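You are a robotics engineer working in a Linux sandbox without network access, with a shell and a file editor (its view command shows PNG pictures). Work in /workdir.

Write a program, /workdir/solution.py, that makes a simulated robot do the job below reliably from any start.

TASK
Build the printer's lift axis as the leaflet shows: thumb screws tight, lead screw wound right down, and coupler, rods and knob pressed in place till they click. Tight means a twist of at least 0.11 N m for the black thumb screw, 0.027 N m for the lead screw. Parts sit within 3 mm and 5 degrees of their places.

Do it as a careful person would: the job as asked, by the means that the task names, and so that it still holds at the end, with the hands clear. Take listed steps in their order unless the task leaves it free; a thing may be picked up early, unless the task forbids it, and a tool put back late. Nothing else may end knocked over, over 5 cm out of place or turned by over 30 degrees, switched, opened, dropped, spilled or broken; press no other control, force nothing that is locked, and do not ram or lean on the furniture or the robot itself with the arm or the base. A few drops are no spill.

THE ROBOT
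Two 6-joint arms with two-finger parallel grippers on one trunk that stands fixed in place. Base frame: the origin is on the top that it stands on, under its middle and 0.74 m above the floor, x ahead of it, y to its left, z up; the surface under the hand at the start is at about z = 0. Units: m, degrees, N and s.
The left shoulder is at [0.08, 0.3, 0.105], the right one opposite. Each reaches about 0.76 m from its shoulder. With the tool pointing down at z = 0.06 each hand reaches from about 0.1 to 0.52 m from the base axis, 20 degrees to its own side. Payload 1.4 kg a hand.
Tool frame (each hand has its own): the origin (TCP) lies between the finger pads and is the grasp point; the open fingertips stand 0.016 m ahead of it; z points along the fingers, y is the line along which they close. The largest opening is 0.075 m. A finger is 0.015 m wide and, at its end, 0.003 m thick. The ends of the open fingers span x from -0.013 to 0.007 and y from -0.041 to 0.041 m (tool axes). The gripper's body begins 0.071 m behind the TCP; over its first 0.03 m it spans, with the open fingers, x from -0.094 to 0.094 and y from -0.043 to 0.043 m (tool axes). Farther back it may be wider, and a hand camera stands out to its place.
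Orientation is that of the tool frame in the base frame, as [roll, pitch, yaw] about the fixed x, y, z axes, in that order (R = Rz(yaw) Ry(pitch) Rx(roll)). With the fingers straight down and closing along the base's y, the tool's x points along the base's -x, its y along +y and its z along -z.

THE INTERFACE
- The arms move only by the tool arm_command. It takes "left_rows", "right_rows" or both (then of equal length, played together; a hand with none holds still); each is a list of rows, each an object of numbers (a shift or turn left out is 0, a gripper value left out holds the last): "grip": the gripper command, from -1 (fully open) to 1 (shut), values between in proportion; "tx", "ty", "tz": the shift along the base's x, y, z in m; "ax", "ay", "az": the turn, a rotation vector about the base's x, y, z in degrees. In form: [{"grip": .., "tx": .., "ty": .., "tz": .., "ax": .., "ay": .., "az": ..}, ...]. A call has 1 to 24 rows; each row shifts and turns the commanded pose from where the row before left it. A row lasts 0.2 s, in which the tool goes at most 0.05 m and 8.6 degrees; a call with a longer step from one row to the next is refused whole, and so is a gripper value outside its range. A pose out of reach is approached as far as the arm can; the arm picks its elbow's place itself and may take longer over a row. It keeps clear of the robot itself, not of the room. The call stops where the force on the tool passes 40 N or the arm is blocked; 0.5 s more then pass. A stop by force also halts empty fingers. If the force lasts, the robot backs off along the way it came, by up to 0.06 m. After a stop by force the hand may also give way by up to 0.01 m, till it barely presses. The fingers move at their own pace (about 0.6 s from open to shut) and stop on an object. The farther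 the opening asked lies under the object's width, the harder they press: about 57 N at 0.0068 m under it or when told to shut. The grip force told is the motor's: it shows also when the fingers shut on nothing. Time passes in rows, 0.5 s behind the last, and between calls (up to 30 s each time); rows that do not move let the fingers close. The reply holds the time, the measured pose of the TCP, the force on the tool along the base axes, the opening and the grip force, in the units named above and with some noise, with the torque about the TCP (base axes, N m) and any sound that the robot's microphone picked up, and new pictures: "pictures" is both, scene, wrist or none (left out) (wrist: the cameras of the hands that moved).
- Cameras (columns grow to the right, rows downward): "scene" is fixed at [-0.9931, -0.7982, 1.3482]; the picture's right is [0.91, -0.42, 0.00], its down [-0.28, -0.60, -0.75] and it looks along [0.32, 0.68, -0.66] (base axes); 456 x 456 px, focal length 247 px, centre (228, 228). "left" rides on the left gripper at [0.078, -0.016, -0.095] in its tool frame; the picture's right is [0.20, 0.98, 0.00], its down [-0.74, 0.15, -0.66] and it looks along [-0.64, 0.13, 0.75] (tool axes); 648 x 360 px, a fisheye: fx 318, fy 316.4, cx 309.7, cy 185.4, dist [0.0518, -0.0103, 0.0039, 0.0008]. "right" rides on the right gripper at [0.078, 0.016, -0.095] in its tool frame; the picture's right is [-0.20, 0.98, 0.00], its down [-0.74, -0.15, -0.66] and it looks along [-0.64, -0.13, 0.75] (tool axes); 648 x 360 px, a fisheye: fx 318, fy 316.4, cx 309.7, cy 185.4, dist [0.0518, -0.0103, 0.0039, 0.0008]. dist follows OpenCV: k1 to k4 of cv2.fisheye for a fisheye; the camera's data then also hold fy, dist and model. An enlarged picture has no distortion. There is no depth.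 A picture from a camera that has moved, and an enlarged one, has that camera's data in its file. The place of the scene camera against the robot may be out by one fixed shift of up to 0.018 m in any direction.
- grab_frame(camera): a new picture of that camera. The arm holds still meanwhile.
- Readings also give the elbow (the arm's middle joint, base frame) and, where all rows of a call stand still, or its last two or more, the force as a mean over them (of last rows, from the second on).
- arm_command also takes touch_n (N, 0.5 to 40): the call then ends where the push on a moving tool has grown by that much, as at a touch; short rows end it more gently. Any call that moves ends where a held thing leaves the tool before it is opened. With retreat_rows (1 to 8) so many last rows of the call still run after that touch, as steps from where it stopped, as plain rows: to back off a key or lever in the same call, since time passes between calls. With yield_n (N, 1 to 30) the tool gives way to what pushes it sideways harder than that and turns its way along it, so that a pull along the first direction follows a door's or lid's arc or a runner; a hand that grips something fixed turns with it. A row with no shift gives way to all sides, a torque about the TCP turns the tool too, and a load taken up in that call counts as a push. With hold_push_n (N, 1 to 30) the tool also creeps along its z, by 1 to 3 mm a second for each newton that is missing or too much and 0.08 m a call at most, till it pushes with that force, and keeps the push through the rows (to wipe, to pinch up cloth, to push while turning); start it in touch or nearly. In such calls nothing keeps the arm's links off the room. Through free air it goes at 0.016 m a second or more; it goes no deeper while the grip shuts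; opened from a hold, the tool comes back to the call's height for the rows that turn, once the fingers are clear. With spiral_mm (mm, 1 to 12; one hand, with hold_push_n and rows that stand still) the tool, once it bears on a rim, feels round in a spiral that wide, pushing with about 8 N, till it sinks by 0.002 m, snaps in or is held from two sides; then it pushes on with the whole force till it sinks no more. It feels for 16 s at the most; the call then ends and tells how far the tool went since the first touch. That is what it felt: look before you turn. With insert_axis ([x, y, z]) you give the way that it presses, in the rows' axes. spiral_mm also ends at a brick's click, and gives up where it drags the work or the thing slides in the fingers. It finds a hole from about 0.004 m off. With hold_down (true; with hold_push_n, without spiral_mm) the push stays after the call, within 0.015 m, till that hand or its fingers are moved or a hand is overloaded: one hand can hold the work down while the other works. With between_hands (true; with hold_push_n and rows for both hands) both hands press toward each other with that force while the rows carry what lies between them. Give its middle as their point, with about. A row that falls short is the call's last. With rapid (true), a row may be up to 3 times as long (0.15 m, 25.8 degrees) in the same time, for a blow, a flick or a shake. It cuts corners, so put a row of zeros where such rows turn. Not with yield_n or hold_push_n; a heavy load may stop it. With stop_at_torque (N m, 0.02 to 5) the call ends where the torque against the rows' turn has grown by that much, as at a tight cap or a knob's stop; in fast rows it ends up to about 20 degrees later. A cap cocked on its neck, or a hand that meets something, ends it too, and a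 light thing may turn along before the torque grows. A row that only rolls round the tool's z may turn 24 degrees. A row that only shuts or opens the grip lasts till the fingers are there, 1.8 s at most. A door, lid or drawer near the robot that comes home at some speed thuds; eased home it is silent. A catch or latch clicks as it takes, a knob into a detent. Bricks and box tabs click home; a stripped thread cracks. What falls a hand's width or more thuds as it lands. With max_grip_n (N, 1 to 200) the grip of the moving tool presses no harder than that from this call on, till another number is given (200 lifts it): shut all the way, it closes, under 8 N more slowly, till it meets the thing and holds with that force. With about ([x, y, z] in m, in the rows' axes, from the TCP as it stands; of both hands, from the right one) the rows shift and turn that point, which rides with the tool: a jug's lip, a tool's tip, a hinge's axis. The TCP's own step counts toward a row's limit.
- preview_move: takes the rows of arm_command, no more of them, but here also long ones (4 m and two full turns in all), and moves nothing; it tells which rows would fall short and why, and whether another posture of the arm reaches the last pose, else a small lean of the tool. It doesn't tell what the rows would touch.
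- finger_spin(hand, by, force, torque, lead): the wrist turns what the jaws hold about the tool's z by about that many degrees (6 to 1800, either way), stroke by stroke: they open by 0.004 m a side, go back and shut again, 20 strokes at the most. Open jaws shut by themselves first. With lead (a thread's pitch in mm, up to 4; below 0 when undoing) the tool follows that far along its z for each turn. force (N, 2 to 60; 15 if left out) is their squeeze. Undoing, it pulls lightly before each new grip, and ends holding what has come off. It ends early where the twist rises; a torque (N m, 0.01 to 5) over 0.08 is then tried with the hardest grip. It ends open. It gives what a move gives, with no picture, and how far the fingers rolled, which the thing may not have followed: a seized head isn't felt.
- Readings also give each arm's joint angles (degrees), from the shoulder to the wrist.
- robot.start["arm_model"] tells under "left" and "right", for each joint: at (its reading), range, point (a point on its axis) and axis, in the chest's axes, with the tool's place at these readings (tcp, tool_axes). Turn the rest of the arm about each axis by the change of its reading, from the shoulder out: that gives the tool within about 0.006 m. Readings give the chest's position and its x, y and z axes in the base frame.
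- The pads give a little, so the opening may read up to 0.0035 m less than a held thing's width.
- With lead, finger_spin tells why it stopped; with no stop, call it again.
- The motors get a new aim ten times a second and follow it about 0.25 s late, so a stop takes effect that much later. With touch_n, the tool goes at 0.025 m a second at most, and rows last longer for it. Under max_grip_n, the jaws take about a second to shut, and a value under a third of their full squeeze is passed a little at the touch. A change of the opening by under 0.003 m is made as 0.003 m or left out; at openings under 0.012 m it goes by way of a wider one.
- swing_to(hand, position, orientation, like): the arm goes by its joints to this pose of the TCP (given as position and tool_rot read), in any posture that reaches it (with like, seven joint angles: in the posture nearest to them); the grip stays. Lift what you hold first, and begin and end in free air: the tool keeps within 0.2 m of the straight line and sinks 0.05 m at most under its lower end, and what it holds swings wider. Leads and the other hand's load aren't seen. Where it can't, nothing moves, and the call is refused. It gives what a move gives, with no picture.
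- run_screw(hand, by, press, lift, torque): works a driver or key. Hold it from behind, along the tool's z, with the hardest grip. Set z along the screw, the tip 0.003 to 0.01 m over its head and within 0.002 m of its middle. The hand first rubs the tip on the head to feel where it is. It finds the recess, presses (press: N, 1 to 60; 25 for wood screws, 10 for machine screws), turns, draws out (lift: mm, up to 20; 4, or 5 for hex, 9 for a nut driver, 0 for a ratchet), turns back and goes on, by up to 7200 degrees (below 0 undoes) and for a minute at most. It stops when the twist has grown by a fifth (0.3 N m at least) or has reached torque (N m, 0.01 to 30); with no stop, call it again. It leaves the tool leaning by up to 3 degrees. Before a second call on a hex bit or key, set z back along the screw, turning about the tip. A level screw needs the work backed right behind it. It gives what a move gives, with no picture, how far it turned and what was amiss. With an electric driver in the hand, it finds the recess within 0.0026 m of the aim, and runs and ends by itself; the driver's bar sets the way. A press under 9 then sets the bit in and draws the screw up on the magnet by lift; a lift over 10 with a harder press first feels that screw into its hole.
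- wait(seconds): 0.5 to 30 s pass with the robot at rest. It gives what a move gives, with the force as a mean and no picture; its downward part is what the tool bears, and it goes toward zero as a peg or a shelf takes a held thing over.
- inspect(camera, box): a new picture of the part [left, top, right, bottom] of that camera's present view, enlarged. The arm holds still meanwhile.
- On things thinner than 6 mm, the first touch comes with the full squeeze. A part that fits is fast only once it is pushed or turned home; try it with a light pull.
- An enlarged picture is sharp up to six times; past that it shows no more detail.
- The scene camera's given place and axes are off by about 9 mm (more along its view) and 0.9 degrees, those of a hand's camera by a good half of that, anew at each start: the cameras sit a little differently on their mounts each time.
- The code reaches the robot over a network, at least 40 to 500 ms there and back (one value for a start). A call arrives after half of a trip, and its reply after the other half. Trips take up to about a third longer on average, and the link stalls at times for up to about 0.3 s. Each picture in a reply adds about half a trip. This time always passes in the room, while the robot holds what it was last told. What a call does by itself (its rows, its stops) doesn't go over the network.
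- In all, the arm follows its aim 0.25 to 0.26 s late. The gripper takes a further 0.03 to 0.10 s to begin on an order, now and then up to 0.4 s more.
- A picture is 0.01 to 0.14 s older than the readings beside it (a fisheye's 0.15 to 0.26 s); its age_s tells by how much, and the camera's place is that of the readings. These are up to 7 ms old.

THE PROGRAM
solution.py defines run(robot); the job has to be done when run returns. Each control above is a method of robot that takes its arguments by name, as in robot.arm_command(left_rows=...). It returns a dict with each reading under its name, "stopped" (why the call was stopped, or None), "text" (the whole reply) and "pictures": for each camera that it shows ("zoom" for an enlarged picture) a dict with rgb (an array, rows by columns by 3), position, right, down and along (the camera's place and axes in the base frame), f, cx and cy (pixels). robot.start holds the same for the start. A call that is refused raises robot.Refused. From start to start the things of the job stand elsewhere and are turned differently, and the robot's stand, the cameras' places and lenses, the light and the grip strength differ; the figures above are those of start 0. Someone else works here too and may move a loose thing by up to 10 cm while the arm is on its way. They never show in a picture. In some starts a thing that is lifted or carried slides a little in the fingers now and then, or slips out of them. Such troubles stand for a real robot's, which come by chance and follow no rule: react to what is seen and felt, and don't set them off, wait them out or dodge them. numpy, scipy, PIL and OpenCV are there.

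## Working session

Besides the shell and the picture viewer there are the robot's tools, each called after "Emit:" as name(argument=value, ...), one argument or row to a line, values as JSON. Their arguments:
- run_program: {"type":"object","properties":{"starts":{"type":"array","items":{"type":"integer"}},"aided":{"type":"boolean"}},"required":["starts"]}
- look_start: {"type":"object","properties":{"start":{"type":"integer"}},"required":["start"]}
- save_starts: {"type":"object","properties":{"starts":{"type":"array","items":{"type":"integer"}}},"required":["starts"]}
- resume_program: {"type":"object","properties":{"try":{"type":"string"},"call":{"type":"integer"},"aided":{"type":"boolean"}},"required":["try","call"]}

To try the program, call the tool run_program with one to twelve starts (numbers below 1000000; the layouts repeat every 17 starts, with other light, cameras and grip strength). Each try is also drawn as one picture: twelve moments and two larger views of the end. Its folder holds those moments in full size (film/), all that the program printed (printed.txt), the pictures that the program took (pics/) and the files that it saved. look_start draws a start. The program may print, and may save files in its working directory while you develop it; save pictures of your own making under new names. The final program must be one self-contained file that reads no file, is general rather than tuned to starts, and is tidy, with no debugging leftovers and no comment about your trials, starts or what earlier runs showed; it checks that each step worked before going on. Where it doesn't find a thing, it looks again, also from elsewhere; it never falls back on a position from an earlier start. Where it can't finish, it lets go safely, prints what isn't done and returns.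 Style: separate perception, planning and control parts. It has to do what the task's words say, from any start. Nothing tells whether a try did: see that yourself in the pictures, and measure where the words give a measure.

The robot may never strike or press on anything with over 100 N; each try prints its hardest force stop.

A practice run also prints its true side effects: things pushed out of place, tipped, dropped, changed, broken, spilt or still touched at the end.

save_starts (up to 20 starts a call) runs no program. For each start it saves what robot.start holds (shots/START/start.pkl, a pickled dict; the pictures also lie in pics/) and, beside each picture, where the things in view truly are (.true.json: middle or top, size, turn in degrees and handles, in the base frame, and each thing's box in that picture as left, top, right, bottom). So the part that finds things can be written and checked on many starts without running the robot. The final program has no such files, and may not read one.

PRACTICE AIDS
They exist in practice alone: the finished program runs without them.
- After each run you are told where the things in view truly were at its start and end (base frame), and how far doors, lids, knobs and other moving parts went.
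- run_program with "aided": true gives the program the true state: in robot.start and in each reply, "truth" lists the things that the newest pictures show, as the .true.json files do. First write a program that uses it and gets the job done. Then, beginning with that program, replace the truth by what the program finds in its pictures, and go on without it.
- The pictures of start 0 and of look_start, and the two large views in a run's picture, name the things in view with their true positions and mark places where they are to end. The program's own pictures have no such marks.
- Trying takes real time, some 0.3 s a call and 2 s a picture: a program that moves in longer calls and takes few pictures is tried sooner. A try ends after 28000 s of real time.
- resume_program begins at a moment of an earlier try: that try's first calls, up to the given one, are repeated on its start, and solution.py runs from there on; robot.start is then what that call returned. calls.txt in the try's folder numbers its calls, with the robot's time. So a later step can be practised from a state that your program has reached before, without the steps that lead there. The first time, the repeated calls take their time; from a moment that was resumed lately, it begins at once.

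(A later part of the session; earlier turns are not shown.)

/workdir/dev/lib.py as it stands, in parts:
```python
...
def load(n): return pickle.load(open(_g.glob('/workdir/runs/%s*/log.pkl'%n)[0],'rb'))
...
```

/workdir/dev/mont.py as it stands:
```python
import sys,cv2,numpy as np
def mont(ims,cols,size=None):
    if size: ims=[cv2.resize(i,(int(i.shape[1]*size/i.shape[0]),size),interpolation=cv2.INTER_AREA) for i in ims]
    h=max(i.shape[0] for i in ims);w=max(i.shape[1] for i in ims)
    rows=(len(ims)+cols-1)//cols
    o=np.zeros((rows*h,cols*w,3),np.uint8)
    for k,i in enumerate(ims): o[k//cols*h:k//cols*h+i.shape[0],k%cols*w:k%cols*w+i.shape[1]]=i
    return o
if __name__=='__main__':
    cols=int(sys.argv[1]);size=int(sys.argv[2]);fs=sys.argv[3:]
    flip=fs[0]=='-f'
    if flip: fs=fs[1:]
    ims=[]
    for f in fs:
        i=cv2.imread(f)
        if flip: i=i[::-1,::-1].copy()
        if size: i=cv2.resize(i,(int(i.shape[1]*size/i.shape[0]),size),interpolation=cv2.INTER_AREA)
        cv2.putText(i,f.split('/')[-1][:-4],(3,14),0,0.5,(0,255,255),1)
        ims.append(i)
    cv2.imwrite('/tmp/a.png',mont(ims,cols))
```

```bash
cd /workdir/dev; python3 - <<'E'
from lib import *
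for r in ('055_start8','056_start59'):
    d=load(r);seen=d['truth'];print(r,len(seen))
    last={}
    for i,tr in enumerate(seen):
        s=[(tuple(np.round(t['centre'][:2],3)),round(t['yaw']),round(t['tilt'])) for t in tr if t['name']=='black thumb screw']
        if s and i%4==0: print(i,[(float(a[0]),float(a[1]),b,c) for a,b,c in s])
E
```

```text
055_start8 115
0 [(0.486, -0.252, -49, 90), (0.494, -0.276, -42, 90)]
4 [(0.492, -0.247, -49, 90), (0.499, -0.27, -42, 90)]
8 [(0.497, -0.243, -49, 90), (0.504, -0.265, -42, 90)]
12 [(0.502, -0.238, -49, 90), (0.508, -0.26, -42, 90)]
16 [(0.506, -0.235, -49, 90), (0.512, -0.256, -42, 90)]
20 [(0.512, -0.231, -49, 90), (0.517, -0.251, -42, 90)]
24 [(0.514, -0.228, -49, 90), (0.519, -0.248, -42, 90)]
28 [(0.523, -0.221, -49, 90), (0.527, -0.239, -42, 90)]
32 [(0.53, -0.214, -49, 90), (0.533, -0.232, -42, 90)]
36 [(0.535, -0.209, -50, 90), (0.538, -0.227, -42, 90)]
40 [(0.538, -0.206, -50, 90), (0.541, -0.224, -42, 90)]
44 [(0.544, -0.201, -50, 90), (0.546, -0.219, -42, 90)]
48 [(0.546, -0.198, -50, 90), (0.549, -0.216, -42, 90)]
52 [(0.553, -0.188, -50, 90), (0.557, -0.208, -42, 90)]
56 [(0.564, -0.178, -50, 90), (0.567, -0.196, -42, 90)]
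60 [(0.569, -0.174, -50, 90), (0.571, -0.192, -42, 90)]
64 [(0.569, -0.174, -50, 90), (0.571, -0.192, -42, 90)]
68 [(0.569, -0.174, -50, 90), (0.571, -0.192, -42, 90)]
72 [(0.569, -0.174, -50, 90), (0.571, -0.192, -42, 90)]
76 [(0.569, -0.174, -50, 90), (0.571, -0.192, -42, 90)]
80 [(0.569, -0.174, -50, 90), (0.571, -0.192, -42, 90)]
84 [(0.569, -0.174, -50, 90), (0.571, -0.192, -42, 90)]
88 [(0.569, -0.174, -50, 90), (0.571, -0.192, -42, 90)]
92 [(0.569, -0.174, -50, 90), (0.571, -0.192, -42, 90)]
96 [(0.569, -0.174, -50, 90), (0.571, -0.192, -42, 90)]
100 [(0.569, -0.174, -50, 90), (0.571, -0.192, -42, 90)]
104 [(0.569, -0.174, -50, 90), (0.571, -0.192, -42, 90)]
108 [(0.569, -0.174, -50, 90), (0.571, -0.192, -42, 90)]
112 [(0.569, -0.174, -50, 90), (0.571, -0.192, -42, 90)]
056_start59 130
0 [(0.485, -0.254, -49, 90), (0.493, -0.277, -42, 90)]
4 [(0.491, -0.248, -49, 90), (0.498, -0.271, -42, 90)]
8 [(0.497, -0.243, -49, 90), (0.503, -0.265, -42, 90)]
12 [(0.502, -0.239, -49, 90), (0.508, -0.26, -42, 90)]
16 [(0.506, -0.235, -49, 90), (0.512, -0.256, -42, 90)]
20 [(0.512, -0.23, -49, 90), (0.517, -0.25, -42, 90)]
24 [(0.515, -0.227, -49, 90), (0.52, -0.247, -42, 90)]
28 [(0.525, -0.219, -49, 90), (0.528, -0.238, -42, 90)]
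32 [(0.532, -0.212, -49, 90), (0.535, -0.23, -42, 90)]
36 [(0.538, -0.207, -50, 90), (0.54, -0.225, -42, 90)]
40 [(0.541, -0.203, -50, 90), (0.544, -0.221, -42, 90)]
44 [(0.547, -0.198, -50, 90), (0.55, -0.216, -42, 90)]
48 [(0.547, -0.192, -50, 90), (0.552, -0.213, -42, 90)]
52 [(0.557, -0.184, -50, 90), (0.561, -0.203, -42, 90)]
56 [(0.569, -0.174, -50, 90), (0.571, -0.192, -42, 90)]
60 [(0.569, -0.174, -50, 90), (0.571, -0.192, -42, 90)]
64 [(0.569, -0.174, -50, 90), (0.571, -0.192, -42, 90)]
68 [(0.569, -0.174, -50, 90), (0.571, -0.192, -42, 90)]
72 [(0.569, -0.174, -50, 90), (0.571, -0.192, -42, 90)]
76 [(0.569, -0.174, -50, 90), (0.571, -0.192, -42, 90)]
80 [(0.569, -0.174, -50, 90), (0.571, -0.192, -42, 90)]
84 [(0.569, -0.174, -50, 90), (0.571, -0.192, -42, 90)]
88 [(0.569, -0.174, -50, 90), (0.571, -0.192, -42, 90)]
92 [(0.569, -0.174, -50, 90), (0.571, -0.192, -42, 90)]
96 [(0.569, -0.174, -50, 90), (0.571, -0.192, -42, 90)]
100 [(0.569, -0.174, -50, 90), (0.571, -0.192, -42, 90)]
104 [(0.569, -0.174, -50, 90), (0.571, -0.192, -42, 90)]
108 [(0.569, -0.174, -50, 90), (0.571, -0.192, -42, 90)]
112 [(0.569, -0.174, -50, 90), (0.571, -0.192, -42, 90)]
116 [(0.569, -0.174, -50, 90), (0.571, -0.192, -42, 90)]
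120 [(0.569, -0.174, -50, 90), (0.571, -0.192, -42, 90)]
124 [(0.569, -0.174, -50, 90), (0.571, -0.192, -42, 90)]
128 [(0.569, -0.174, -50, 90), (0.571, -0.192, -42, 90)]
```

```bash
cd /workdir/dev; grep -n "screw\|STEP\|MISHAP" ../runs/055_start8/log.txt | grep -v "lead screw" | cut -c1-190 | head -70
```

```text
1:[0 0] STEP find the parts cpu 1 rss 111 
51:[104 169] fit#34 right screw 1 sup 0.14 n 103 surprise 1.9 BAD [-0.2 -0.3  0.9  1.  -0.6  0. ]
52:[104 169] fit#35 right screw 2 sup 0.17 n 102 surprise 2.0 BAD [-0.3 -0.2  1.   0.8 -0.8  0. ]
53:[108 176] identify name=screw 1 merits=[(0.0, 90, 150), (0.0, 90, 121), (0.0, 90, 88), (0.0, 90, 59)]
54:[110 176] identify name=screw 1 merits=[(0.85, 90, 42), (0.83, 90, 40), (0.83, 90, 40), (0.82, 90, 40)]
55:[110 176] fit#36 right screw 1 sup 0.88 n 166 surprise 0.8  [ 0.1  1.  -3.8  2.4 -0.3 -0. ]
56:[112 182] identify name=screw 2 merits=[(0.0, 90, 153), (0.0, 90, 127), (0.0, 90, 88), (0.0, 90, 58)]
57:[114 182] identify name=screw 2 merits=[(0.89, 90, 48), (0.82, 75, 55), (0.8, 75, 55), (0.76, 75, -135)]
58:[114 182] fit#37 right screw 2 sup 0.98 n 161 surprise 1.1  [-0.1  2.3 -5.8  0.1 -0.3 -0. ]
60:[114 182] STEP turn the foot into reach cpu 33 rss 501 foot [0.288, -0.011] -166 | 
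63:[118 191] STEP fit the motor cpu 34 rss 501 foot [0.288, -0.011] -166 | 
77:[147 225] STEP fit the strap cpu 36 rss 501 foot [0.288, -0.011] -166 | motor [0, 0, 0]/0
94:[179 263] STEP fit the screw 1 cpu 37 rss 501 foot [0.288, -0.011] -166 | motor [0, 0, 0]/0 | strap [1, 0, 0]/0
95:[179 263] move name=screw 1 hand=right cost=11.5151 tilt=135.0 pinch=[-0.0045  0.      0.0025] relay=[0.231, 0.071, 0.008]
96:[183 274] fit#57 right screw 1 sup 0.97 n 141 surprise 0.6  [-0.1  0.6 -0.9 -0.1  0.1  0. ]
97:[185 276] fit#58 right screw 1 sup 1.00 n 123 surprise 1.4  [-0.6  0.3 -0.7 -0.7 -0.2 -0. ]
98:[190 282] gripped name=screw 1 w=0.0032 miss=[0.7 0.6 1. ]
99:[196 298] fit#59 right screw 1 sup 0.99 n 32 surprise 1.0  [-0.3 -0.1  0.5  0.1  1.3 -0. ]
100:[200 303] lowered name=screw 1 height=-0.6461 floor=0.0 F=[ 0.  -1.2  0.5] lat=[0.3 0.6]
101:[202 305] move name=screw 1 hand=left cost=6.1684 tilt=60.0 pinch=[-0.003   0.      0.0288] relay=False
102:[207 316] fit#60 left screw 1 sup 1.00 n 142 surprise 1.9  [-0.  -3.1 -2.3  1.8  0.  -0. ]
103:[209 317] fit#61 left screw 1 sup 0.96 n 131 surprise 0.7  [-0.   0.4  0.6  0.1 -0.  -0. ]
104:[211 320] gripped name=screw 1 w=0.0156 miss=[-0.4 -0.  -0.4]
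109:[222 336] fit#66 left screw 1 sup 1.00 n 111 surprise 1.2  [ 0.8  0.3 -0.2  0.1 -1.5 -0. ]
110:[223 336] fit#67 right screw 1 sup 0.96 n 81 surprise 2.2  [-1.8 -0.3  0.2 -0.1  1.   0. ]
111:[227 342] enter name=screw 1 attempt=0 push=0.0 past=5.4422 F=[ 0.8 -0.5  0.4]
112:[229 345] lowered name=screw 1 height=5.5015 floor=5.3 F=[-2.4  2.4  4.7] lat=[-0.5  0.8]
113:[232 349] fit#68 left screw 1 sup 0.91 n 111 surprise 1.6  [-0.2  0.1 -0.4 -0.2  1.6 -0. ]
114:[233 349] fit#69 right screw 1 sup 0.95 n 113 surprise 0.7  [-0.3 -0.1  0.2 -0.  -0.3  0. ]
115:[233 349] check name=screw 1 seen=True off=[0.022  0.0631 5.3011] angle=1.2754
116:[233 349] STEP fit the screw 2 cpu 45 rss 544 foot [0.288, -0.011] -165 | strap [0, 1, 0]/0 | screw 1 [0, 0, 5]/0
117:[233 349] move name=screw 2 hand=right cost=11.7173 tilt=135.0 pinch=[-0.0055  0.      0.0015] relay=[0.145, -0.056, 0.008]
118:[238 362] fit#70 right screw 2 sup 0.00 n 157 surprise 0.1 BAD [ 0.1 -0.1 -0.1 -0.   0.   0. ]
119:[239 362] hunt name=screw 2 merit=0.1693 change=[-4.8  6.9  5.9 -3.1 -1.3 -0.1]
120:[239 362] fit#71 right screw 2 sup 0.13 n 152 surprise 1.5 BAD [-1.4  1.3  2.8 -0.7 -0.5 -0.1]
121:[239 362] hunt name=screw 2 merit=0.0884 change=[-3.6  5.8  1.4 -3.2 -1.6  0.1]
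122:[239 362] fit#72 right screw 2 sup 0.11 n 158 surprise 0.4 BAD [-0.3  0.2  0.6  0.5  0.3 -0. ]
123:[239 362] hunt name=screw 2 merit=0.0871 change=[-5.2  9.6  4.   4.3  2.2 -0.1]
124:[239 362] fit#73 right screw 2 sup 0.10 n 151 surprise 0.2 BAD [-0.2  0.2  0.  -0.2 -0.1 -0. ]
125:[240 362] hunt name=screw 2 merit=0.1661 change=[-5.5  8.1  9.8 -2.  -1.6 -0. ]
126:[240 362] fit#74 right screw 2 sup 0.20 n 164 surprise 2.4 BAD [  2.8  -5.8  -0.9 -15.2  -7.1   0. ]
127:[240 362] hunt name=screw 2 merit=0.1554 change=[-15.2  29.5  10.3  18.5   9.7  -0.2]
128:[240 362] fit#75 right screw 2 sup 0.16 n 167 surprise 1.5 BAD [-1.9  3.3  0.3  9.6  4.8 -0.1]
129:[240 362] hunt name=screw 2 merit=0.1514 change=[-7.1 12.   6.6 -0.7 -0.8 -0.1]
130:[240 362] fit#76 right screw 2 sup 0.20 n 162 surprise 2.4 BAD [  3.5  -8.5   0.8 -14.9  -7.    0. ]
131:[240 362] MISHAP Missing the screw 2 is not where it was ['fit', 'fetch', 'take', 'grasp']
132:[245 371] fit#77 right screw 2 sup 0.00 n 169 surprise 0.1 BAD [-0.  -0.1  0.1 -0.   0.  -0. ]
133:[246 371] hunt name=screw 2 merit=0.0 change=[ 0.6 -1.5  0.3 -0.2 -0.1 -0. ]
134:[246 371] fit#78 right screw 2 sup 0.00 n 169 surprise 0.3 BAD [ 0.3 -0.8  0.6 -0.2 -0.1 -0. ]
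135:[246 371] hunt name=screw 2 merit=0.0 change=[-1.1  2.2 -0.4  0.1  0.1  0. ]
136:[246 371] fit#79 right screw 2 sup 0.00 n 166 surprise 0.4 BAD [-0.6  1.5  0.1  0.5  0.2  0. ]
137:[246 371] hunt name=screw 2 merit=0.0 change=[ 0.5 -1.1 -1.9 -1.  -0.4 -0. ]
138:[246 371] fit#80 right screw 2 sup 0.00 n 170 surprise 0.2 BAD [ 0.2 -0.2 -0.7 -0.1 -0.   0. ]
139:[247 371] hunt name=screw 2 merit=0.0 change=[ 0.7 -1.6  0.5 -0.2 -0.1 -0. ]
140:[247 371] fit#81 right screw 2 sup 0.00 n 168 surprise 0.1 BAD [ 0.  -0.1  0.3 -0.1 -0.1 -0. ]
141:[247 371] hunt name=screw 2 merit=0.0 change=[  6.3 -13.5   1.9  -2.   -1.    0. ]
142:[247 371] fit#82 right screw 2 sup 0.00 n 181 surprise 1.8 BAD [  7.3 -15.6  -0.5  -2.1  -1.   -0. ]
143:[247 371] hunt name=screw 2 merit=0.0 change=[  6.3 -13.5   1.9  -3.   -1.6  -0. ]
144:[247 371] fit#83 right screw 2 sup 0.00 n 181 surprise 1.8 BAD [  7.1 -15.3  -0.   -2.3  -1.1  -0. ]
145:[249 377] fit#84 right screw 2 sup 0.00 n 168 surprise 0.2 BAD [ 0.2 -0.3  0.1 -0.1 -0.1  0. ]
146:[250 377] hunt name=screw 2 merit=0.0384 change=[-2.5  4.3 -1.4 -7.7 -3.5  0. ]
147:[250 377] fit#85 right screw 2 sup 0.02 n 146 surprise 0.4 BAD [-0.3  0.7 -0.   1.1  0.6  0. ]
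148:[250 377] hunt name=screw 2 merit=0.027 change=[-3.6  6.3 -0.4  1.2  0.7 -0. ]
149:[250 377] fit#86 right screw 2 sup 0.01 n 142 surprise 1.5 BAD [-2.   3.9 -3.6  0.7  0.5  0. ]
150:[250 377] hunt name=screw 2 merit=0.027 change=[-3.7  6.6 -0.4  2.2  1.3  0. ]
151:[250 377] fit#87 right screw 2 sup 0.02 n 145 surprise 1.3 BAD [-1.7  3.3 -3.6  0.6  0.4  0. ]
152:[251 377] hunt name=screw 2 merit=0.1488 change=[-17.9  34.9  16.7  11.7   6.   -0.2]
153:[251 377] fit#88 right screw 2 sup 0.03 n 119 surprise 2.0 BAD [-8.1 16.2 -3.3  3.5  1.8 -0. ]
154:[251 377] hunt name=screw 2 merit=0.1488 change=[-17.4  34.1  16.7  10.6   5.2  -0.3]
155:[251 377] fit#89 right screw 2 sup 0.06 n 94 surprise 1.7 BAD [-7.  14.   0.1  1.   0.5  0. ]
```

```bash
cd /workdir/dev; grep -n "screw\|STEP\|MISHAP\|roll" ../runs/056_start59/log.txt | grep -v "lead screw" | cut -c1-190 | head -50
```

```text
1:[0 0] STEP survey the table cpu 1 rss 111 
29:[74 124] fit#23 right screw 1 sup 0.04 n 101 surprise 1.0 BAD [-0.   0.1 -0.3 -0.9 -0.  -0. ]
30:[74 124] fit#24 right screw 2 sup 0.08 n 101 surprise 1.0 BAD [-0.1  0.2 -0.3 -0.9 -0.3 -0. ]
31:[77 133] identify name=screw 1 merits=[(0.0, 90, 173), (0.0, 90, 149), (0.0, 90, 117), (0.0, 90, 88)]
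32:[79 133] identify name=screw 1 merits=[(0.86, 90, 48), (0.85, 90, 49), (0.85, 90, 48), (0.85, 90, 48)]
33:[79 133] fit#25 right screw 1 sup 0.92 n 189 surprise 0.4  [ 0.5  0.2 -0.1  0.1 -0.4  0. ]
34:[81 142] fit#26 right screw 1 sup 0.92 n 189 surprise 0.3  [ 0.3 -0.1 -0.1  0.1 -0.1  0. ]
35:[81 142] roll name=screw 1 way=0.1443 took=8.6
36:[83 144] identify name=screw 2 merits=[(0.0, 90, 170), (0.0, 90, 142), (0.0, 90, 117), (0.0, 90, 88)]
37:[85 144] identify name=screw 2 merits=[(0.61, 75, 95), (0.61, 75, 95), (0.61, 75, 95), (0.57, 75, 96)]
38:[85 144] fit#27 right screw 2 sup 0.71 n 96 surprise 0.8 BAD [-0.5  3.  -3.3 -0.  -0.1  0. ]
39:[88 155] identify name=screw 2 merits=[(0.0, 90, 151), (0.0, 90, 125), (0.0, 90, 98), (0.0, 90, 59)]
40:[90 155] identify name=screw 2 merits=[(0.86, 90, 41), (0.69, 75, 46), (0.68, 90, -136), (0.68, 75, -139)]
41:[90 155] fit#28 right screw 2 sup 0.95 n 152 surprise 1.1  [ 0.3  1.1 -6.1 -0.  -0.6  0. ]
42:[92 161] fit#29 right screw 2 sup 0.95 n 152 surprise 0.2  [-0.1 -0.  -0.3  0.3 -0.1 -0. ]
43:[92 161] roll name=screw 2 way=0.121 took=5.7
44:[92 161] STEP catch what rolls from the stand cpu 28 rss 447 foot [0.288, -0.011] -166 | 
45:[92 161] STEP find the loose parts cpu 28 rss 447 foot [0.288, -0.011] -166 | 
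51:[99 179] roll name=coupler way=-0.0875 took=4.9
72:[129 228] STEP catch what rolls cpu 43 rss 511 foot [0.288, -0.011] -166 | 
74:[129 228] STEP turn the foot into reach cpu 43 rss 511 foot [0.288, -0.011] -166 | 
77:[131 233] STEP fit the motor cpu 43 rss 511 foot [0.288, -0.011] -166 | 
92:[164 278] STEP fit the strap cpu 45 rss 511 foot [0.288, -0.011] -166 | motor [0, 0, 0]/0
109:[203 325] STEP fit the screw 1 cpu 46 rss 511 foot [0.288, -0.011] -166 | motor [0, 0, 0]/0 | strap [0, 1, 0]/0
110:[203 325] move name=screw 1 hand=right cost=9.6237 tilt=104.2499 pinch=[0.002 0.    0.005] relay=[0.445, -0.273, 0.008]
111:[207 341] fit#62 right screw 1 sup 0.86 n 142 surprise 1.0  [ 0.2 -1.2 -0.7  0.1 -0.  -0. ]
112:[209 342] fit#63 right screw 1 sup 0.90 n 143 surprise 0.3  [-0.  -0.2 -0.2  0.1 -0.1  0. ]
113:[213 348] gripped name=screw 1 w=0.0036 miss=[ 1.1 -0.2  0.7]
114:[219 363] fit#64 right screw 1 sup 0.98 n 108 surprise 1.2  [-0.2 -0.3  0.4  0.1  1.5 -0. ]
115:[226 372] lowered name=screw 1 height=0.51 floor=0.0 F=[ 0.  -0.5  0.9] lat=[2.3 0.7]
116:[228 375] move name=screw 1 hand=right cost=6.0943 tilt=55.0 pinch=[-0.0029  0.      0.029 ] relay=False
117:[232 384] fit#65 right screw 1 sup 0.95 n 145 surprise 2.0  [ 0.   2.6  2.7 -2.6 -0.   0. ]
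118:[234 386] fit#66 right screw 1 sup 0.97 n 121 surprise 0.4  [-0.1  0.2  0.2 -0.2 -0.   0. ]
119:[238 390] gripped name=screw 1 w=0.0156 miss=[-0.3  0.4  0.9]
123:[248 406] fit#70 right screw 1 sup 1.00 n 99 surprise 0.5  [-0.2 -0.2 -0.1 -0.1 -0.   0. ]
124:[249 406] fit#71 left screw 1 sup 0.96 n 86 surprise 2.5  [-1.2  0.5  0.5  0.1 -1.3  0. ]
126:[256 417] enter name=screw 1 attempt=0 push=0.0 past=6.4355 F=[-1.6 -0.6  0.2]
127:[258 420] lowered name=screw 1 height=7.8095 floor=5.3 F=[-2.6 -2.6  6.1] lat=[-0.   1.2]
128:[261 423] fit#72 right screw 1 sup 0.92 n 115 surprise 0.4  [ 0.   0.2 -0.   0.3  0.1  0. ]
129:[262 423] fit#73 left screw 1 sup 0.96 n 113 surprise 0.8  [-0.3  0.1  0.3 -0.1 -0.4  0. ]
130:[262 423] check name=screw 1 seen=True off=[-0.3984 -0.1026  5.5386] angle=0.3708
131:[262 423] STEP fit the screw 2 cpu 55 rss 511 foot [0.288, -0.011] -166 | strap [0, 0, 0]/0 | screw 1 [-1, 0, 5]/0
132:[262 423] move name=screw 2 hand=right cost=11.5891 tilt=135.0 pinch=[-0.0055  0.      0.0015] relay=[0.145, -0.056, 0.008]
133:[266 434] fit#74 right screw 2 sup 0.00 n 160 surprise 0.2 BAD [-0.1 -0.2  0.1  0.   0.  -0. ]
134:[267 434] hunt name=screw 2 merit=0.0 change=[-0.6  2.1  0.7  0.5  0.1 -0. ]
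135:[267 434] fit#75 right screw 2 sup 0.00 n 155 surprise 0.3 BAD [-0.3  1.1  0.4  0.1  0.  -0. ]
136:[267 434] hunt name=screw 2 merit=0.0 change=[-0.5  2.1  1.   0.2  0.   0. ]
137:[267 434] fit#76 right screw 2 sup 0.00 n 155 surprise 0.8 BAD [-0.7  2.7  0.6  0.5  0.1  0. ]
138:[267 434] hunt name=screw 2 merit=0.0 change=[-0.8  3.   1.4  0.8  0.2 -0. ]
139:[267 434] fit#77 right screw 2 sup 0.00 n 155 surprise 0.7 BAD [-0.7  2.2  1.1  0.3  0.1 -0. ]
```

```bash
cd /workdir/dev; cat src/g_tgrasp.py
```

```text
class Hold:
    """A way to pinch a part: its width there, the heights and sideways places of the pinch (best first),
    how much wider the fingers open to take it and the way they leave it by, in the tool's axes; all in mm.

    The pads may be skewed against the part's axis (by 90 degrees they pinch it endwise) and turned about it,
    and those on a round part that lies may slant against the level."""

    TILTS = np.array([0, 10, 20, 26, 32, 38, 44, 50, 55, 60, 70, 80, 90, 105, 120, 135, 142, 150, 165])

    def __init__(self, width, heights, places=(0,), spare=13, way_out=(0, 0, -45), skews=(0,), turns=(0,), slants=(0,)):
        self.width, self.heights, self.places = width * MM, np.array(heights) * MM, np.array(places) * MM
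        self.spare, self.way_out, self.slants = spare * MM, np.array(way_out) * MM, slants
        options = list(itertools.product(enumerate(self.heights), self.places, skews, turns,
                                         np.union1d(self.TILTS, -self.TILTS), np.array([0, 2, 3.5, 5]) * MM))
        self.tools = np.array([shift(place, 0, height) @ turn(Z, turned) @ turn(X, skew_) @ turn(Y, -tilt) @ DOWN
                               @ shift(*-PINCH - depth * Z) for (_, height), place, skew_, turned, tilt, depth in options])
        self.costs = np.array([0.25 * rank + 40 * abs(place) + abs(skew_ - skews[0]) / 60 + 300 * depth
                               for (rank, _), place, skew_, *_, depth in options])
        self.shallow = np.array([depth > 0 for *_, depth in options])

    def narrow(self):
        return Hold(self.width / MM, self.heights / MM, self.places / MM, 6, self.way_out / MM, slants=SLANTS)

    def backed(self, poses, share=1.0):
        return poses @ shift(*share * self.way_out)

    def grasps(self, name, pose=np.eye(4)):
        """Tool poses in a part's frame that come at it from above, and their costs; a fallen part may be pinched less deep."""
        steep = ((pose @ spins_of(name, pose))[:, 2, :3] @ self.tools[:, :3, 2].T).min(0) < -np.cos(np.radians(48))
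        chosen = steep & (~self.shallow | (lean_of(pose) > 45))
        return self.tools[chosen], self.costs[chosen]


SIDEWAYS, SLANTS = (-30, 0, -10), (0, 14, -14, 26, -26)
HOLDS = {
    'foot': Hold(54, (21,), (36, -36, 42, -42)),
    'motor': Hold(42, (30, 32.5)),
    'strap': Hold(34, (8.6, 9.4, 10.4), (0, 18, -18)),
    'screw': Hold(17, (27,)),
    'coupler': Hold(19, (15, 18)),
    'rod': Hold(10, (108, 116, 100, 125, 135), way_out=SIDEWAYS),
    'sleeve': Hold(20, (48, 54, 40, 30, 20, 12)),
    'carriage': Hold(34, (9.2, 10), (0, 22, -22, 40, -40)),
    'bushing': Hold(21, (20.5,)),
    'lead screw': Hold(8, (85, 95, 105, 75, 65), way_out=SIDEWAYS),
    'top block': Hold(34, (9.5, 11), (0, 22, -22)),
    'knob': Hold(26, (9.5, 11)),
}
SHANK_HOLD = Hold(4.8, (8, 5), (0, 2, -2), 11, skews=(0, 18, -18), slants=SLANTS)
SHAFT_HOLD = Hold(5, (53,), spare=15, turns=range(0, 90, 10))
WEIGHTS = {'foot': 2.0, 'motor': 2.7, 'rod': 1.0, 'carriage': 0.5, 'lead screw': 0.5, 'top block': 0.5}
SLIDES = [shift(*PINCH - 0.003 * Z) @ turn(Y, angle) @ shift(*-PINCH) for angle in (5, -5)]
SPARE_TO_LEAVE, HOVER = 0.008, 0.016
# The least gap to other things and the least degrees to a joint's limit: as a rule, and where nothing else serves.
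MARGINS = ((0.0008, 1.5), (-0.001, 0.0), (-0.002, -1.5))


def hold_of(name):
    return HOLDS[kind_of(name)]


def holds_for(name, pose):
    """The usual hold of a part, then those for one that lies close to something."""
    length = bounds(shape_of(name))[1][2] / MM
    holds = [hold_of(name), hold_of(name).narrow()]
    if 75 < lean_of(pose) < 105 and length < 62:
        holds.append(Hold(length, (length / 2,), spare=9, skews=(90,)))
    if kind_of(name) == 'screw' and lean_of(pose) > 75:
        holds.append(SHANK_HOLD)
    elif is_upside_down(name, pose):
        holds.insert(0, Hold(2 * shape_of(name)[0].circle[2] / MM, (6, 4)))
    return holds + [SHAFT_HOLD] * (name == 'motor' and lean_of(pose) < 20)


def squared(grasp):
    """A skewed grasp as it is once the closing pads have turned the part square to them."""
    skew_, pinch = np.degrees(np.arcsin(np.clip(grasp[2, 1], -1, 1))), shift(*apply(grasp, PINCH))
    return pinch @ turn(np.cross(Z, grasp[:3, 1]), skew_) @ inverse(pinch) @ grasp if 1 < abs(skew_) < 45 else grasp


def spins_of(name, pose, slants=(0,)):
    """The turns about its axis under which a part at this pose looks the same and can be pinched level or at these slants."""
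    count, firsts = symmetry_of(name) or 24, [0.0]
    if is_lying(pose):
        count, firsts = 2, firsts if symmetry_of(name) else heading(pose[2, :2]) + np.array(slants)
    return np.array([turn(Z, first + 360 * k / count) for first in firsts for k in range(count)])


class Seat:
    """Where a part is to go and how it gets there; heights are in mm above that place.

    At each entry the part meets something narrow, at its rest it stops by its own weight, and it may
    be let go by as much as its fall above that. The guides are the parts that it is fitted to."""

    def __init__(self, pose, entries=(), guides=(), rest=0, fall=0, push=0, thread=None, parent='foot'):
        self.pose, self.parent, self.guides, self.push, self.thread = pose, parent, guides, push, thread
        self.entries, self.rest, self.fall = np.array(entries) * MM, rest * MM, fall * MM
        self.top = max(self.entries, default=0.0)

    def falls(self):
        return [fall for fall in np.array([0, 5, 10, 16, 24, 34, 46]) * MM if fall <= self.fall]


class Thread:
    """A thread's pitch in mm, how it is held and squeezed (N) for winding, and the twist (N m) that ends a stroke.

    The fingers follow the sinking screw over its last so many mm."""

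    def __init__(self, pitch, hold, squeeze, twist=None, follow=0):
        self.pitch, self.hold, self.squeeze, self.twist, self.follow = pitch * MM, hold, squeeze, twist, follow * MM


class Move:
    """A planned way to take a part: by which hand, under which spin of the part, and where it will be left."""

    def __init__(self, cost, hand, hold, grasp, spin, seat):
        self.cost, self.hand, self.hold, self.grasp, self.spin, self.seat = cost, hand, hold, grasp, spin, seat


def cheapest(moves):
    return min((move for move in moves if move and move.cost < np.inf), key=lambda move: move.cost, default=None)


def station_costs(full, bare, hold, poses, rises, push, least_gap, least_slack):
    """For tool poses at which a part is taken or left: how poor each is; inf where it can't be done.

    The open hand must be able to back off, the hand with the part to stand so much higher, and the
    motors to aim far enough for the push. With a rise of 0 the part is known to fit into the hand."""
    stops = [(full, hold.backed(poses, share)) for share in (0, 0.33, 1) if share or 0 not in rises]
    stops += [(bare, moved(poses, rise * Z)) for rise in rises]
    cost = (np.degrees(np.arccos(np.clip(-poses[:, 2, 2], -1, 1))) / 32) ** 2
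    alive = np.flatnonzero(np.all([full.slack(full.belief.solve(full.hand, stop)) > least_slack for _, stop in stops], 0))
    if push and len(alive):
        q = full.belief.solve(full.hand, poses[alive])
        ahead = yielding(full.hand, q, push)
        cost[alive] += 0.4 * np.maximum(0, 2 - full.slack(q + ahead)) + (push / strongest_push(full.hand, q)) ** 2
    for space, stop in stops:
        q, gap = space.postures(stop[alive], least_slack)
        good = gap >= least_gap
        alive, q, gap = alive[good], q[good], gap[good]
        cost[alive] += 0.6 * np.exp(-gap / 0.003) + 0.5 * np.exp(-space.slack(q) / 4) + 0.1 * (q[:, 4] / 40) ** 2 + space.ill_luck(q)
    result = np.full(len(poses), np.inf)
    result[alive] = cost[alive]
    return result


class Planner:
    """Chooses hands, grasps, viewpoints and spots on the table."""

    def __init__(self, link, belief):
        self.link, self.belief, self.clutter, self.margins = link, belief, list(UNSEEN), MARGINS[0]

    def boldly(self, plan, *arguments):
        """Makes a plan with ever smaller margins till there is one; None if there is none."""
        try:
            for self.margins in MARGINS:
                result = plan(*arguments)
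                if result is not None:
                    break
            return result
        finally:
            self.margins = MARGINS[0]

    def blocks(self, without=None):
        return self.clutter + self.belief.blocks(without)

    def body(self, hand, postures=()):
        q = np.vstack([self.belief.true_joints(hand), *postures])
        return body_balls(self.belief, hand, q, self.link.opening(hand))

    def space(self, hand, others_postures=(), opening=None):
        """The room as it is now, and with the other arm also at these postures."""
        held, cargo = self.belief.held_by(hand), None
        if held:
            cargo = part_balls(held)
            cargo[:, :3] = apply(self.belief.local[held], cargo[:, :3])
        return Space(self.belief, hand, self.blocks(held), opening or self.link.opening(hand), cargo,
                     self.body(OTHER[hand], others_postures))

    def stations(self, hand, name, pose, hold, grasps, rises, spare, push=0):
        """For each grasp: the cost of taking or leaving a part at a pose, and the best spin for it."""
        spins, blocks, opening = spins_of(name, pose, hold.slants), self.blocks(name), hold.width + spare
        full = Space(self.belief, hand, blocks + blocks_of(name, pose), opening)
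        poses = (pose @ spins @ grasps[:, None]).reshape(-1, 4, 4)
        cost = station_costs(full, Space(self.belief, hand, blocks, opening), hold, poses, rises, push, *self.margins)
        cost = cost.reshape(-1, len(spins))
        return cost.min(1), spins[cost.argmin(1)]

    def lift_for(self, name):
        """How far a part is raised to be free of what it stands in."""
        if self.belief.parent[name] == 'foot':
            return SEATS[name].top + HOVER - self.misfit(name)[0][2]
        return 0.032 if name in RACKED else 0.02

    def misfit(self, name):
        """How far a part on the foot lies from its seat, and by what angle it is turned from it."""
        T = inverse(SEATS[name].pose) @ self.belief.local[name]
        turned = wrap(yaw_of(T), 360 / symmetry_of(name)) if symmetry_of(name) else 0.0
        return apply(T, middle_of(name)) - middle_of(name), float(np.hypot(lean_of(T), turned))

    def taking(self, hand, name, pose, hold, grasps):
        return self.stations(hand, name, pose, hold, grasps, [self.lift_for(name)], hold.spare)

    def leaving(self, hand, name, seat, hold, grasps):
        """For each grasp: the cost of bringing a part to its seat, its spin there and the height it is let go at."""
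        cost, spins = np.full(len(grasps), np.inf), np.tile(np.eye(4), (len(grasps), 1, 1))
        heights = np.zeros(len(grasps))
        for fall in seat.falls():
            open_ = np.flatnonzero(cost > 90 * fall + 1)
            if len(open_):
                height = (0.0 if seat.push else seat.rest) + fall
                rises = np.linspace(0, seat.top + HOVER - height, 2 + int(seat.top / 0.04))
                pose = moved(self.belief.pose(seat.parent) @ seat.pose, height * Z)
                new, spin = self.stations(hand, name, pose, hold, grasps[open_], rises, SPARE_TO_LEAVE, seat.push / 2)
                better = new + 90 * fall < cost[open_]
                chosen = open_[better]
                cost[chosen], spins[chosen], heights[chosen] = new[better] + 90 * fall, spin[better], height
        return cost, spins, heights

    def delivery(self, hand, name, seat, hold):
        """For a held part: the cost of bringing it to a seat, its spin there and the height it is let go at; or None."""
        (cost,), (spin,), (height,) = self.leaving(hand, name, seat, hold, inverse(self.belief.local[name])[None])
        return (cost, spin, height) if cost < np.inf else None

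    def respin(self, name, move):
        """The spin under which a move's grasp takes a part as it lies now, or None."""
        (cost,), (spin,) = self.taking(move.hand, name, self.belief.pose(name), move.hold, move.grasp[None])
        return spin if cost < np.inf else None

    def jostling(self, name, before, after):
        """How deep a part that turns from one pose to another would swing into its neighbours."""
        balls = part_balls(name)
        then, now = gaps(np.array([apply(pose, balls[:, :3]) for pose in (before, after)]), balls[:, 3], self.blocks(name))
        return max(0.0, (np.minimum(then, 0.002) - now).max())

    def takes(self, name, pose, hold):
        """The ways to take a part from a pose: for each hand that can, the best grasps with their spins and costs."""
        (grasps, costs), found = hold.grasps(name, pose), []
        for hand in HANDS if len(grasps) else ():
            take, spins = self.taking(hand, name, pose, hold, grasps)
            for i in np.flatnonzero(np.isfinite(take) & (np.abs(grasps[:, 2, 1]) > 0.1)):
                take[i] += 1500 * self.jostling(name, pose, pose @ spins[i] @ grasps[i] @ inverse(squared(grasps[i])))
            best = np.argsort(costs + take)[:min(160, np.isfinite(take).sum())]
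            if len(best):
                found.append((hand, hold, grasps[best], spins[best], (costs + take)[best]))
        return found

    def direct(self, name, takes, seat):
        """The best of some ways to take a part by which it comes to a seat in one hand, also if it slides a little; or None."""
        moves = []
        for hand, hold, grasps, spins, costs in takes:
            held = np.array([squared(grasp) for grasp in grasps])
            total = costs + self.leaving(hand, name, seat, hold, held)[0]
            best = np.flatnonzero(total < total.min() + 1.2)
            for slide in SLIDES if seat.parent == 'foot' and len(best) > 1 else ():
                total[best] += 0.6 * np.isinf(self.leaving(hand, name, seat, hold, held[best] @ slide)[0])
            moves.append(Move(total.min(), hand, hold, grasps[total.argmin()], spins[total.argmin()], seat))
        return cheapest(moves)

    def pressing(self, name, seat):
        """The best way to pinch a part that rests on its seat, so as to push it home; or None."""
        hold, moves = hold_of(name), []
        grasps, costs = hold.grasps(name)
        for hand in HANDS:
            cost, spins = self.stations(hand, name, self.belief.pose(name), hold, grasps, [], SPARE_TO_LEAVE, 2 * seat.push)
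            best = (cost + costs).argmin()
            moves.append(Move(cost[best] + costs[best], hand, hold, grasps[best], spins[best], seat))
        return cheapest(moves)

    def free_spots(self, name, reach):
        """A few spots on the table with so much room for a part, near it and in good reach."""
        grid = np.array(list(itertools.product(np.arange(0.1, 0.46, 0.015), np.arange(-0.48, 0.48, 0.015), [0.008])))
        room = np.min([block.distance(grid) for block in self.blocks(name) + TRUNK], 0)
        spare = room - reach
        wishes = [self.belief.pose(name)[:2, 3], (0.28, 0.0), (0.38, 0.0), (0.32, 0.2), (0.32, -0.2), (0.2, 0.1), (0.2, -0.1)]
        cost = cdist(wishes, grid[:, :2]) + 4 * np.maximum(0, 0.035 - spare) + (spare < 0.008)
        return grid[np.unique(cost.argmin(1)), :2]

    def rests(self, name):
        """Steady poses for a part on free spots of the table; one that is upside down is left to tip onto its side."""
        rests = [rest for rest in resting_poses(name)
                 if lean_of(rest) < 120 and abs(rest[2, 1]) < 0.5 and heart_of(name)[2] * rest[2, 2] < 2 * hold_of(name).width]
        if name in ('carriage', 'top block') and lean_of(self.belief.pose(name)) > 70:
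            rests.append(laid_down(name, turn(Y, 90)))
        if is_upside_down(name, self.belief.pose(name)):
            rests = [laid_down(name, turn(Y, 108))]
        return [on_table(*spot, yaw) @ rest for spot, rest in itertools.product(self.free_spots(name, reach_of(name)), rests)
                for yaw in yaws_of(name, rest, 45 if is_lying(rest) else 30)]

    def relay(self, name, takes):
        """The best move to a spot on the table from which a part can be brought on to its seat, or None."""
        moves = []
        for via in self.rests(name) if takes else ():
            first = self.direct(name, takes, Seat(via, parent='base'))
            if first and 0.5 * first.cost + 2 < min([np.inf] + [move.cost for move in moves]):
                onward = self.direct(name, self.takes(name, via, hold_of(name)), SEATS[name])
                first.cost = 0.5 * first.cost + 2 + (onward.cost if onward else 20 + lean_of(via) / 20)
                moves.append(first)
        return cheapest(moves)

    def holes_for(self, name):
        """A part's hole in the stand, as a list of seats."""
        if name not in RACKED or 'stand' not in self.belief.local:
            return []
        return [Seat(RACKED[name], [(top_of('stand')[2] - RACKED[name][2, 3]) / MM], fall=5, parent='stand')]

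    def hole_under(self, name):
        """The seat in whose hole a held part already stands, or None."""
        for seat in (SEATS[name], *self.holes_for(name)):
            T = inverse(seat.pose) @ self.belief.relative(seat.parent, name)[0]
            depth = seat.top - T[2, 3]
            if 0.003 < depth < seat.top - seat.rest + 0.006 and norm(T[:2, 3]) < 0.001 + 0.25 * depth and lean_of(T) < 8:
                return seat
        return None

    def refuge(self, hand, name, hold):
        """The best place to set a held part down: on the table, in its hole of the stand, or else on end; or None."""
        seats = [Seat(pose, parent='base', fall=16) for pose in self.rests(name)] + self.holes_for(name)
        on_end = [Seat(on_table(*spot, 0), parent='base') for spot in self.free_spots(name, 0.03) if is_long(name)]
        ways = [(self.delivery(hand, name, seat, hold), seat) for seat in seats + on_end]
        options = [(way[0] + 6 * (seat in on_end), seat) for way, seat in ways if way]
        return min(options, key=lambda option: option[0], default=(0, None))[1]

    def strain(self, foot):
        """The cost of the hardest part to fit with the foot at a pose; round parts can be fitted from any side."""
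        before, worst = self.belief.snapshot(), 0.0
        self.belief.local['foot'] = foot
        for name, seat in SEATS.items():
            if symmetry_of(name) and worst < np.inf:
                grasps, costs = hold_of(name).grasps(name)
                worst = max(worst, min((costs + self.leaving(hand, name, seat, hold_of(name), grasps)[0]).min() for hand in HANDS))
            self.belief.put(name, 'foot', seat.pose, spread(1, 1))
        self.belief.go_back(before)
        return worst

    def foot_site(self):
        """A pose a little way off at which the foot serves better than where it stands, or None."""
        foot, balls = self.belief.pose('foot'), part_balls('foot')
        best = (min(self.strain(foot), 99) - 1.5, None)
        ways = [(0, 0)] + [0.03 * np.array([np.cos(a), np.sin(a)]) for a in np.radians(np.arange(0, 360, 60))]
        for way, angle in itertools.product(ways, (0, 22, -22)) if best[0] > 4 else ():
            site = moved(foot, np.r_[way, 0.0]) @ turn(Z, angle)
            if gaps(apply(site, balls[:, :3] * [1, 1, 0]) + 0.01 * Z, 0.0, self.blocks('foot') + TRUNK).min() > 0.0095:
                best = min(best, (self.strain(site) + 10 * norm(way) + abs(angle) / 100, site), key=lambda option: option[0])
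        return best[1]

    def transfer(self, name):
        """The next move that brings a part toward its seat, or None. Clutter mapped right at the part may be the part itself."""
        pose = self.belief.pose(name)
        for radius in (0.0, 0.016, 0.024, 0.034):
            if radius:
                self.clutter[0].carve(apply(pose, heart_of(name)), radius)
            for hold in holds_for(name, pose):
                takes = self.takes(name, pose, hold)
                move = self.direct(name, takes, SEATS[name]) if hold.width == hold_of(name).width else None
                if move is None or move.cost > 9:
                    move = cheapest([move, self.relay(name, takes)])
                if move:
                    return move
        return None

    def handier(self, name):
        """The next move for a part, which first changes names with its twin if that is easier to take."""
        move, twin = self.transfer(name), name.replace('1', '2')
        if twin != name and self.belief.parent[name] == self.belief.parent.get(twin) == 'base' and (not move or move.cost > 6):
            self.belief.swap(name, twin)
            other = self.transfer(name)
            if other and (not move or other.cost < move.cost - 1):
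                return other
            self.belief.swap(name, twin)
        return move

    def removal(self, name):
        """A move that brings a part to a free spot in good reach, or None."""
        pose = self.belief.pose(name)
        return next(filter(None, (self.relay(name, self.takes(name, pose, hold)) for hold in holds_for(name, pose))), None)

    def clearing(self, name):
        """A loose part that lies close to another and a move that sets it aside, or None."""
        heart = apply(self.belief.pose(name), heart_of(name))[None]
        loose = [other for other in SEATS if other != name and self.belief.parent.get(other) == 'base']
        away = {other: min(block.distance(heart)[0] for block in blocks_of(other, self.belief.pose(other))) for other in loose}
        for other in sorted(loose, key=away.get):
            move = away[other] < reach_of(name) + 0.02 and self.removal(other)
            if move:
                return other, move
        return None

    def lookouts(self, hand, target, distances, elevations, others_postures=(), berth=0.022, tried=(), along=None):
        """Postures from which a hand's camera sees a point, best along some line, and how poor each is."""
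        space, mount = self.space(hand, others_postures), self.belief.local[camera_of(hand)]
        for rolls, asides in (((-22, 0, 22), (0,)), ((-50, 0, 50), (-32, 32))):
            poses = viewing_poses(mount, target, distances, elevations, rolls, asides)
            q, gap = space.postures(poses, 3)
            if (gap > berth).sum() > 8:
                break
        q, eye = q[gap > berth], (poses[gap > berth] @ mount)[:, :3, 3]
        distance = np.linalg.norm(eye - target, axis=1)
        sight = target + unit(eye - target)[:, None] * np.array([12, 18, 25, 33, 42, 52, 64, 78, 94, 112, 135])[:, None] * MM
        hidden = (gaps(sight, 0.002, space.blocks) < 0).any(1)
        shaded = (cdist(sight[:, 3:].reshape(-1, 3), space.other[0]) < space.other[1] + 0.012).any(1).reshape(-1, 8).any(1)
        cost = 2.0 * hidden + 3.0 * shaded + 2.5 * (SIDE[hand] * q[:, 0] < -100) + 6 * distance + space.ill_luck(q)
        cost += np.linalg.norm((q - self.belief.true_joints(hand)) * JOINT_SWEEP, axis=1)
        if along is not None:
            aligned = np.abs(unit(eye - target) @ along)
            q, eye, cost = q[aligned > 0.33], eye[aligned > 0.33], (cost + 5 * (1 - aligned))[aligned > 0.33]
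        for place in tried:
            cost += 3 * np.exp(-(np.linalg.norm(unit(eye - target) - unit(place - target), axis=1) / 0.5) ** 2)
        return q, cost

    def strokes(self, name, seat):
        """The hand, grasp and tool headings that wind a screw farthest in one stroke, and the heading to come by; or None."""
        hold, best = seat.thread.hold, (0.0, None)
        axis = frame(origin=(self.belief.pose(seat.parent) @ seat.pose)[:3, 3])
        grasps, costs = hold.grasps(name)
        angles = np.arange(0, -360, -10.0)
        poses = axis @ np.array([turn(Z, angle) for angle in angles]) @ grasps[:, None]
        raised = moved(poses, seat.thread.follow * Z)
        for hand in HANDS:
            space = Space(self.belief, hand, self.blocks(name), hold.width + hold.spare)
            q, gap = space.postures(poses, 4)
            free = (gap > 0.0012) & (space.postures(raised, 4)[1] > 0.0012)
            doors = np.all([space.postures(hold.backed(raised, share), 2)[1] > 0.0012 for share in (0.33, 0.67, 1)], 0)
            onward = free & np.roll(free, -1, 1) & (np.abs(np.roll(q, -1, 1) - q).max(2) < 25)
            for grasp, cost, row, door, postures in zip(grasps, costs, onward, doors, q):
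                lengths = [np.r_[np.roll(row, -first), False].argmin() for first in range(len(row))]
                first = int(np.argmax(lengths))
                steps = np.arange(lengths[first] + 1)
                ways_in = steps[np.roll(door, -first)[steps]]
                cost += 5 * space.ill_luck(np.roll(postures, -first, 0)[steps]).max()
                merit = lengths[first] / (1 + 0.1 * cost + (180 - lean_of(grasp)) / 100)
                if lengths[first] > 2 and len(ways_in) and merit > best[0]:
                    headings = angles[first] - 10 * steps
                    best = (merit, (hand, grasp, headings, headings[ways_in[len(ways_in) // 3]]))
        return best[1]
```

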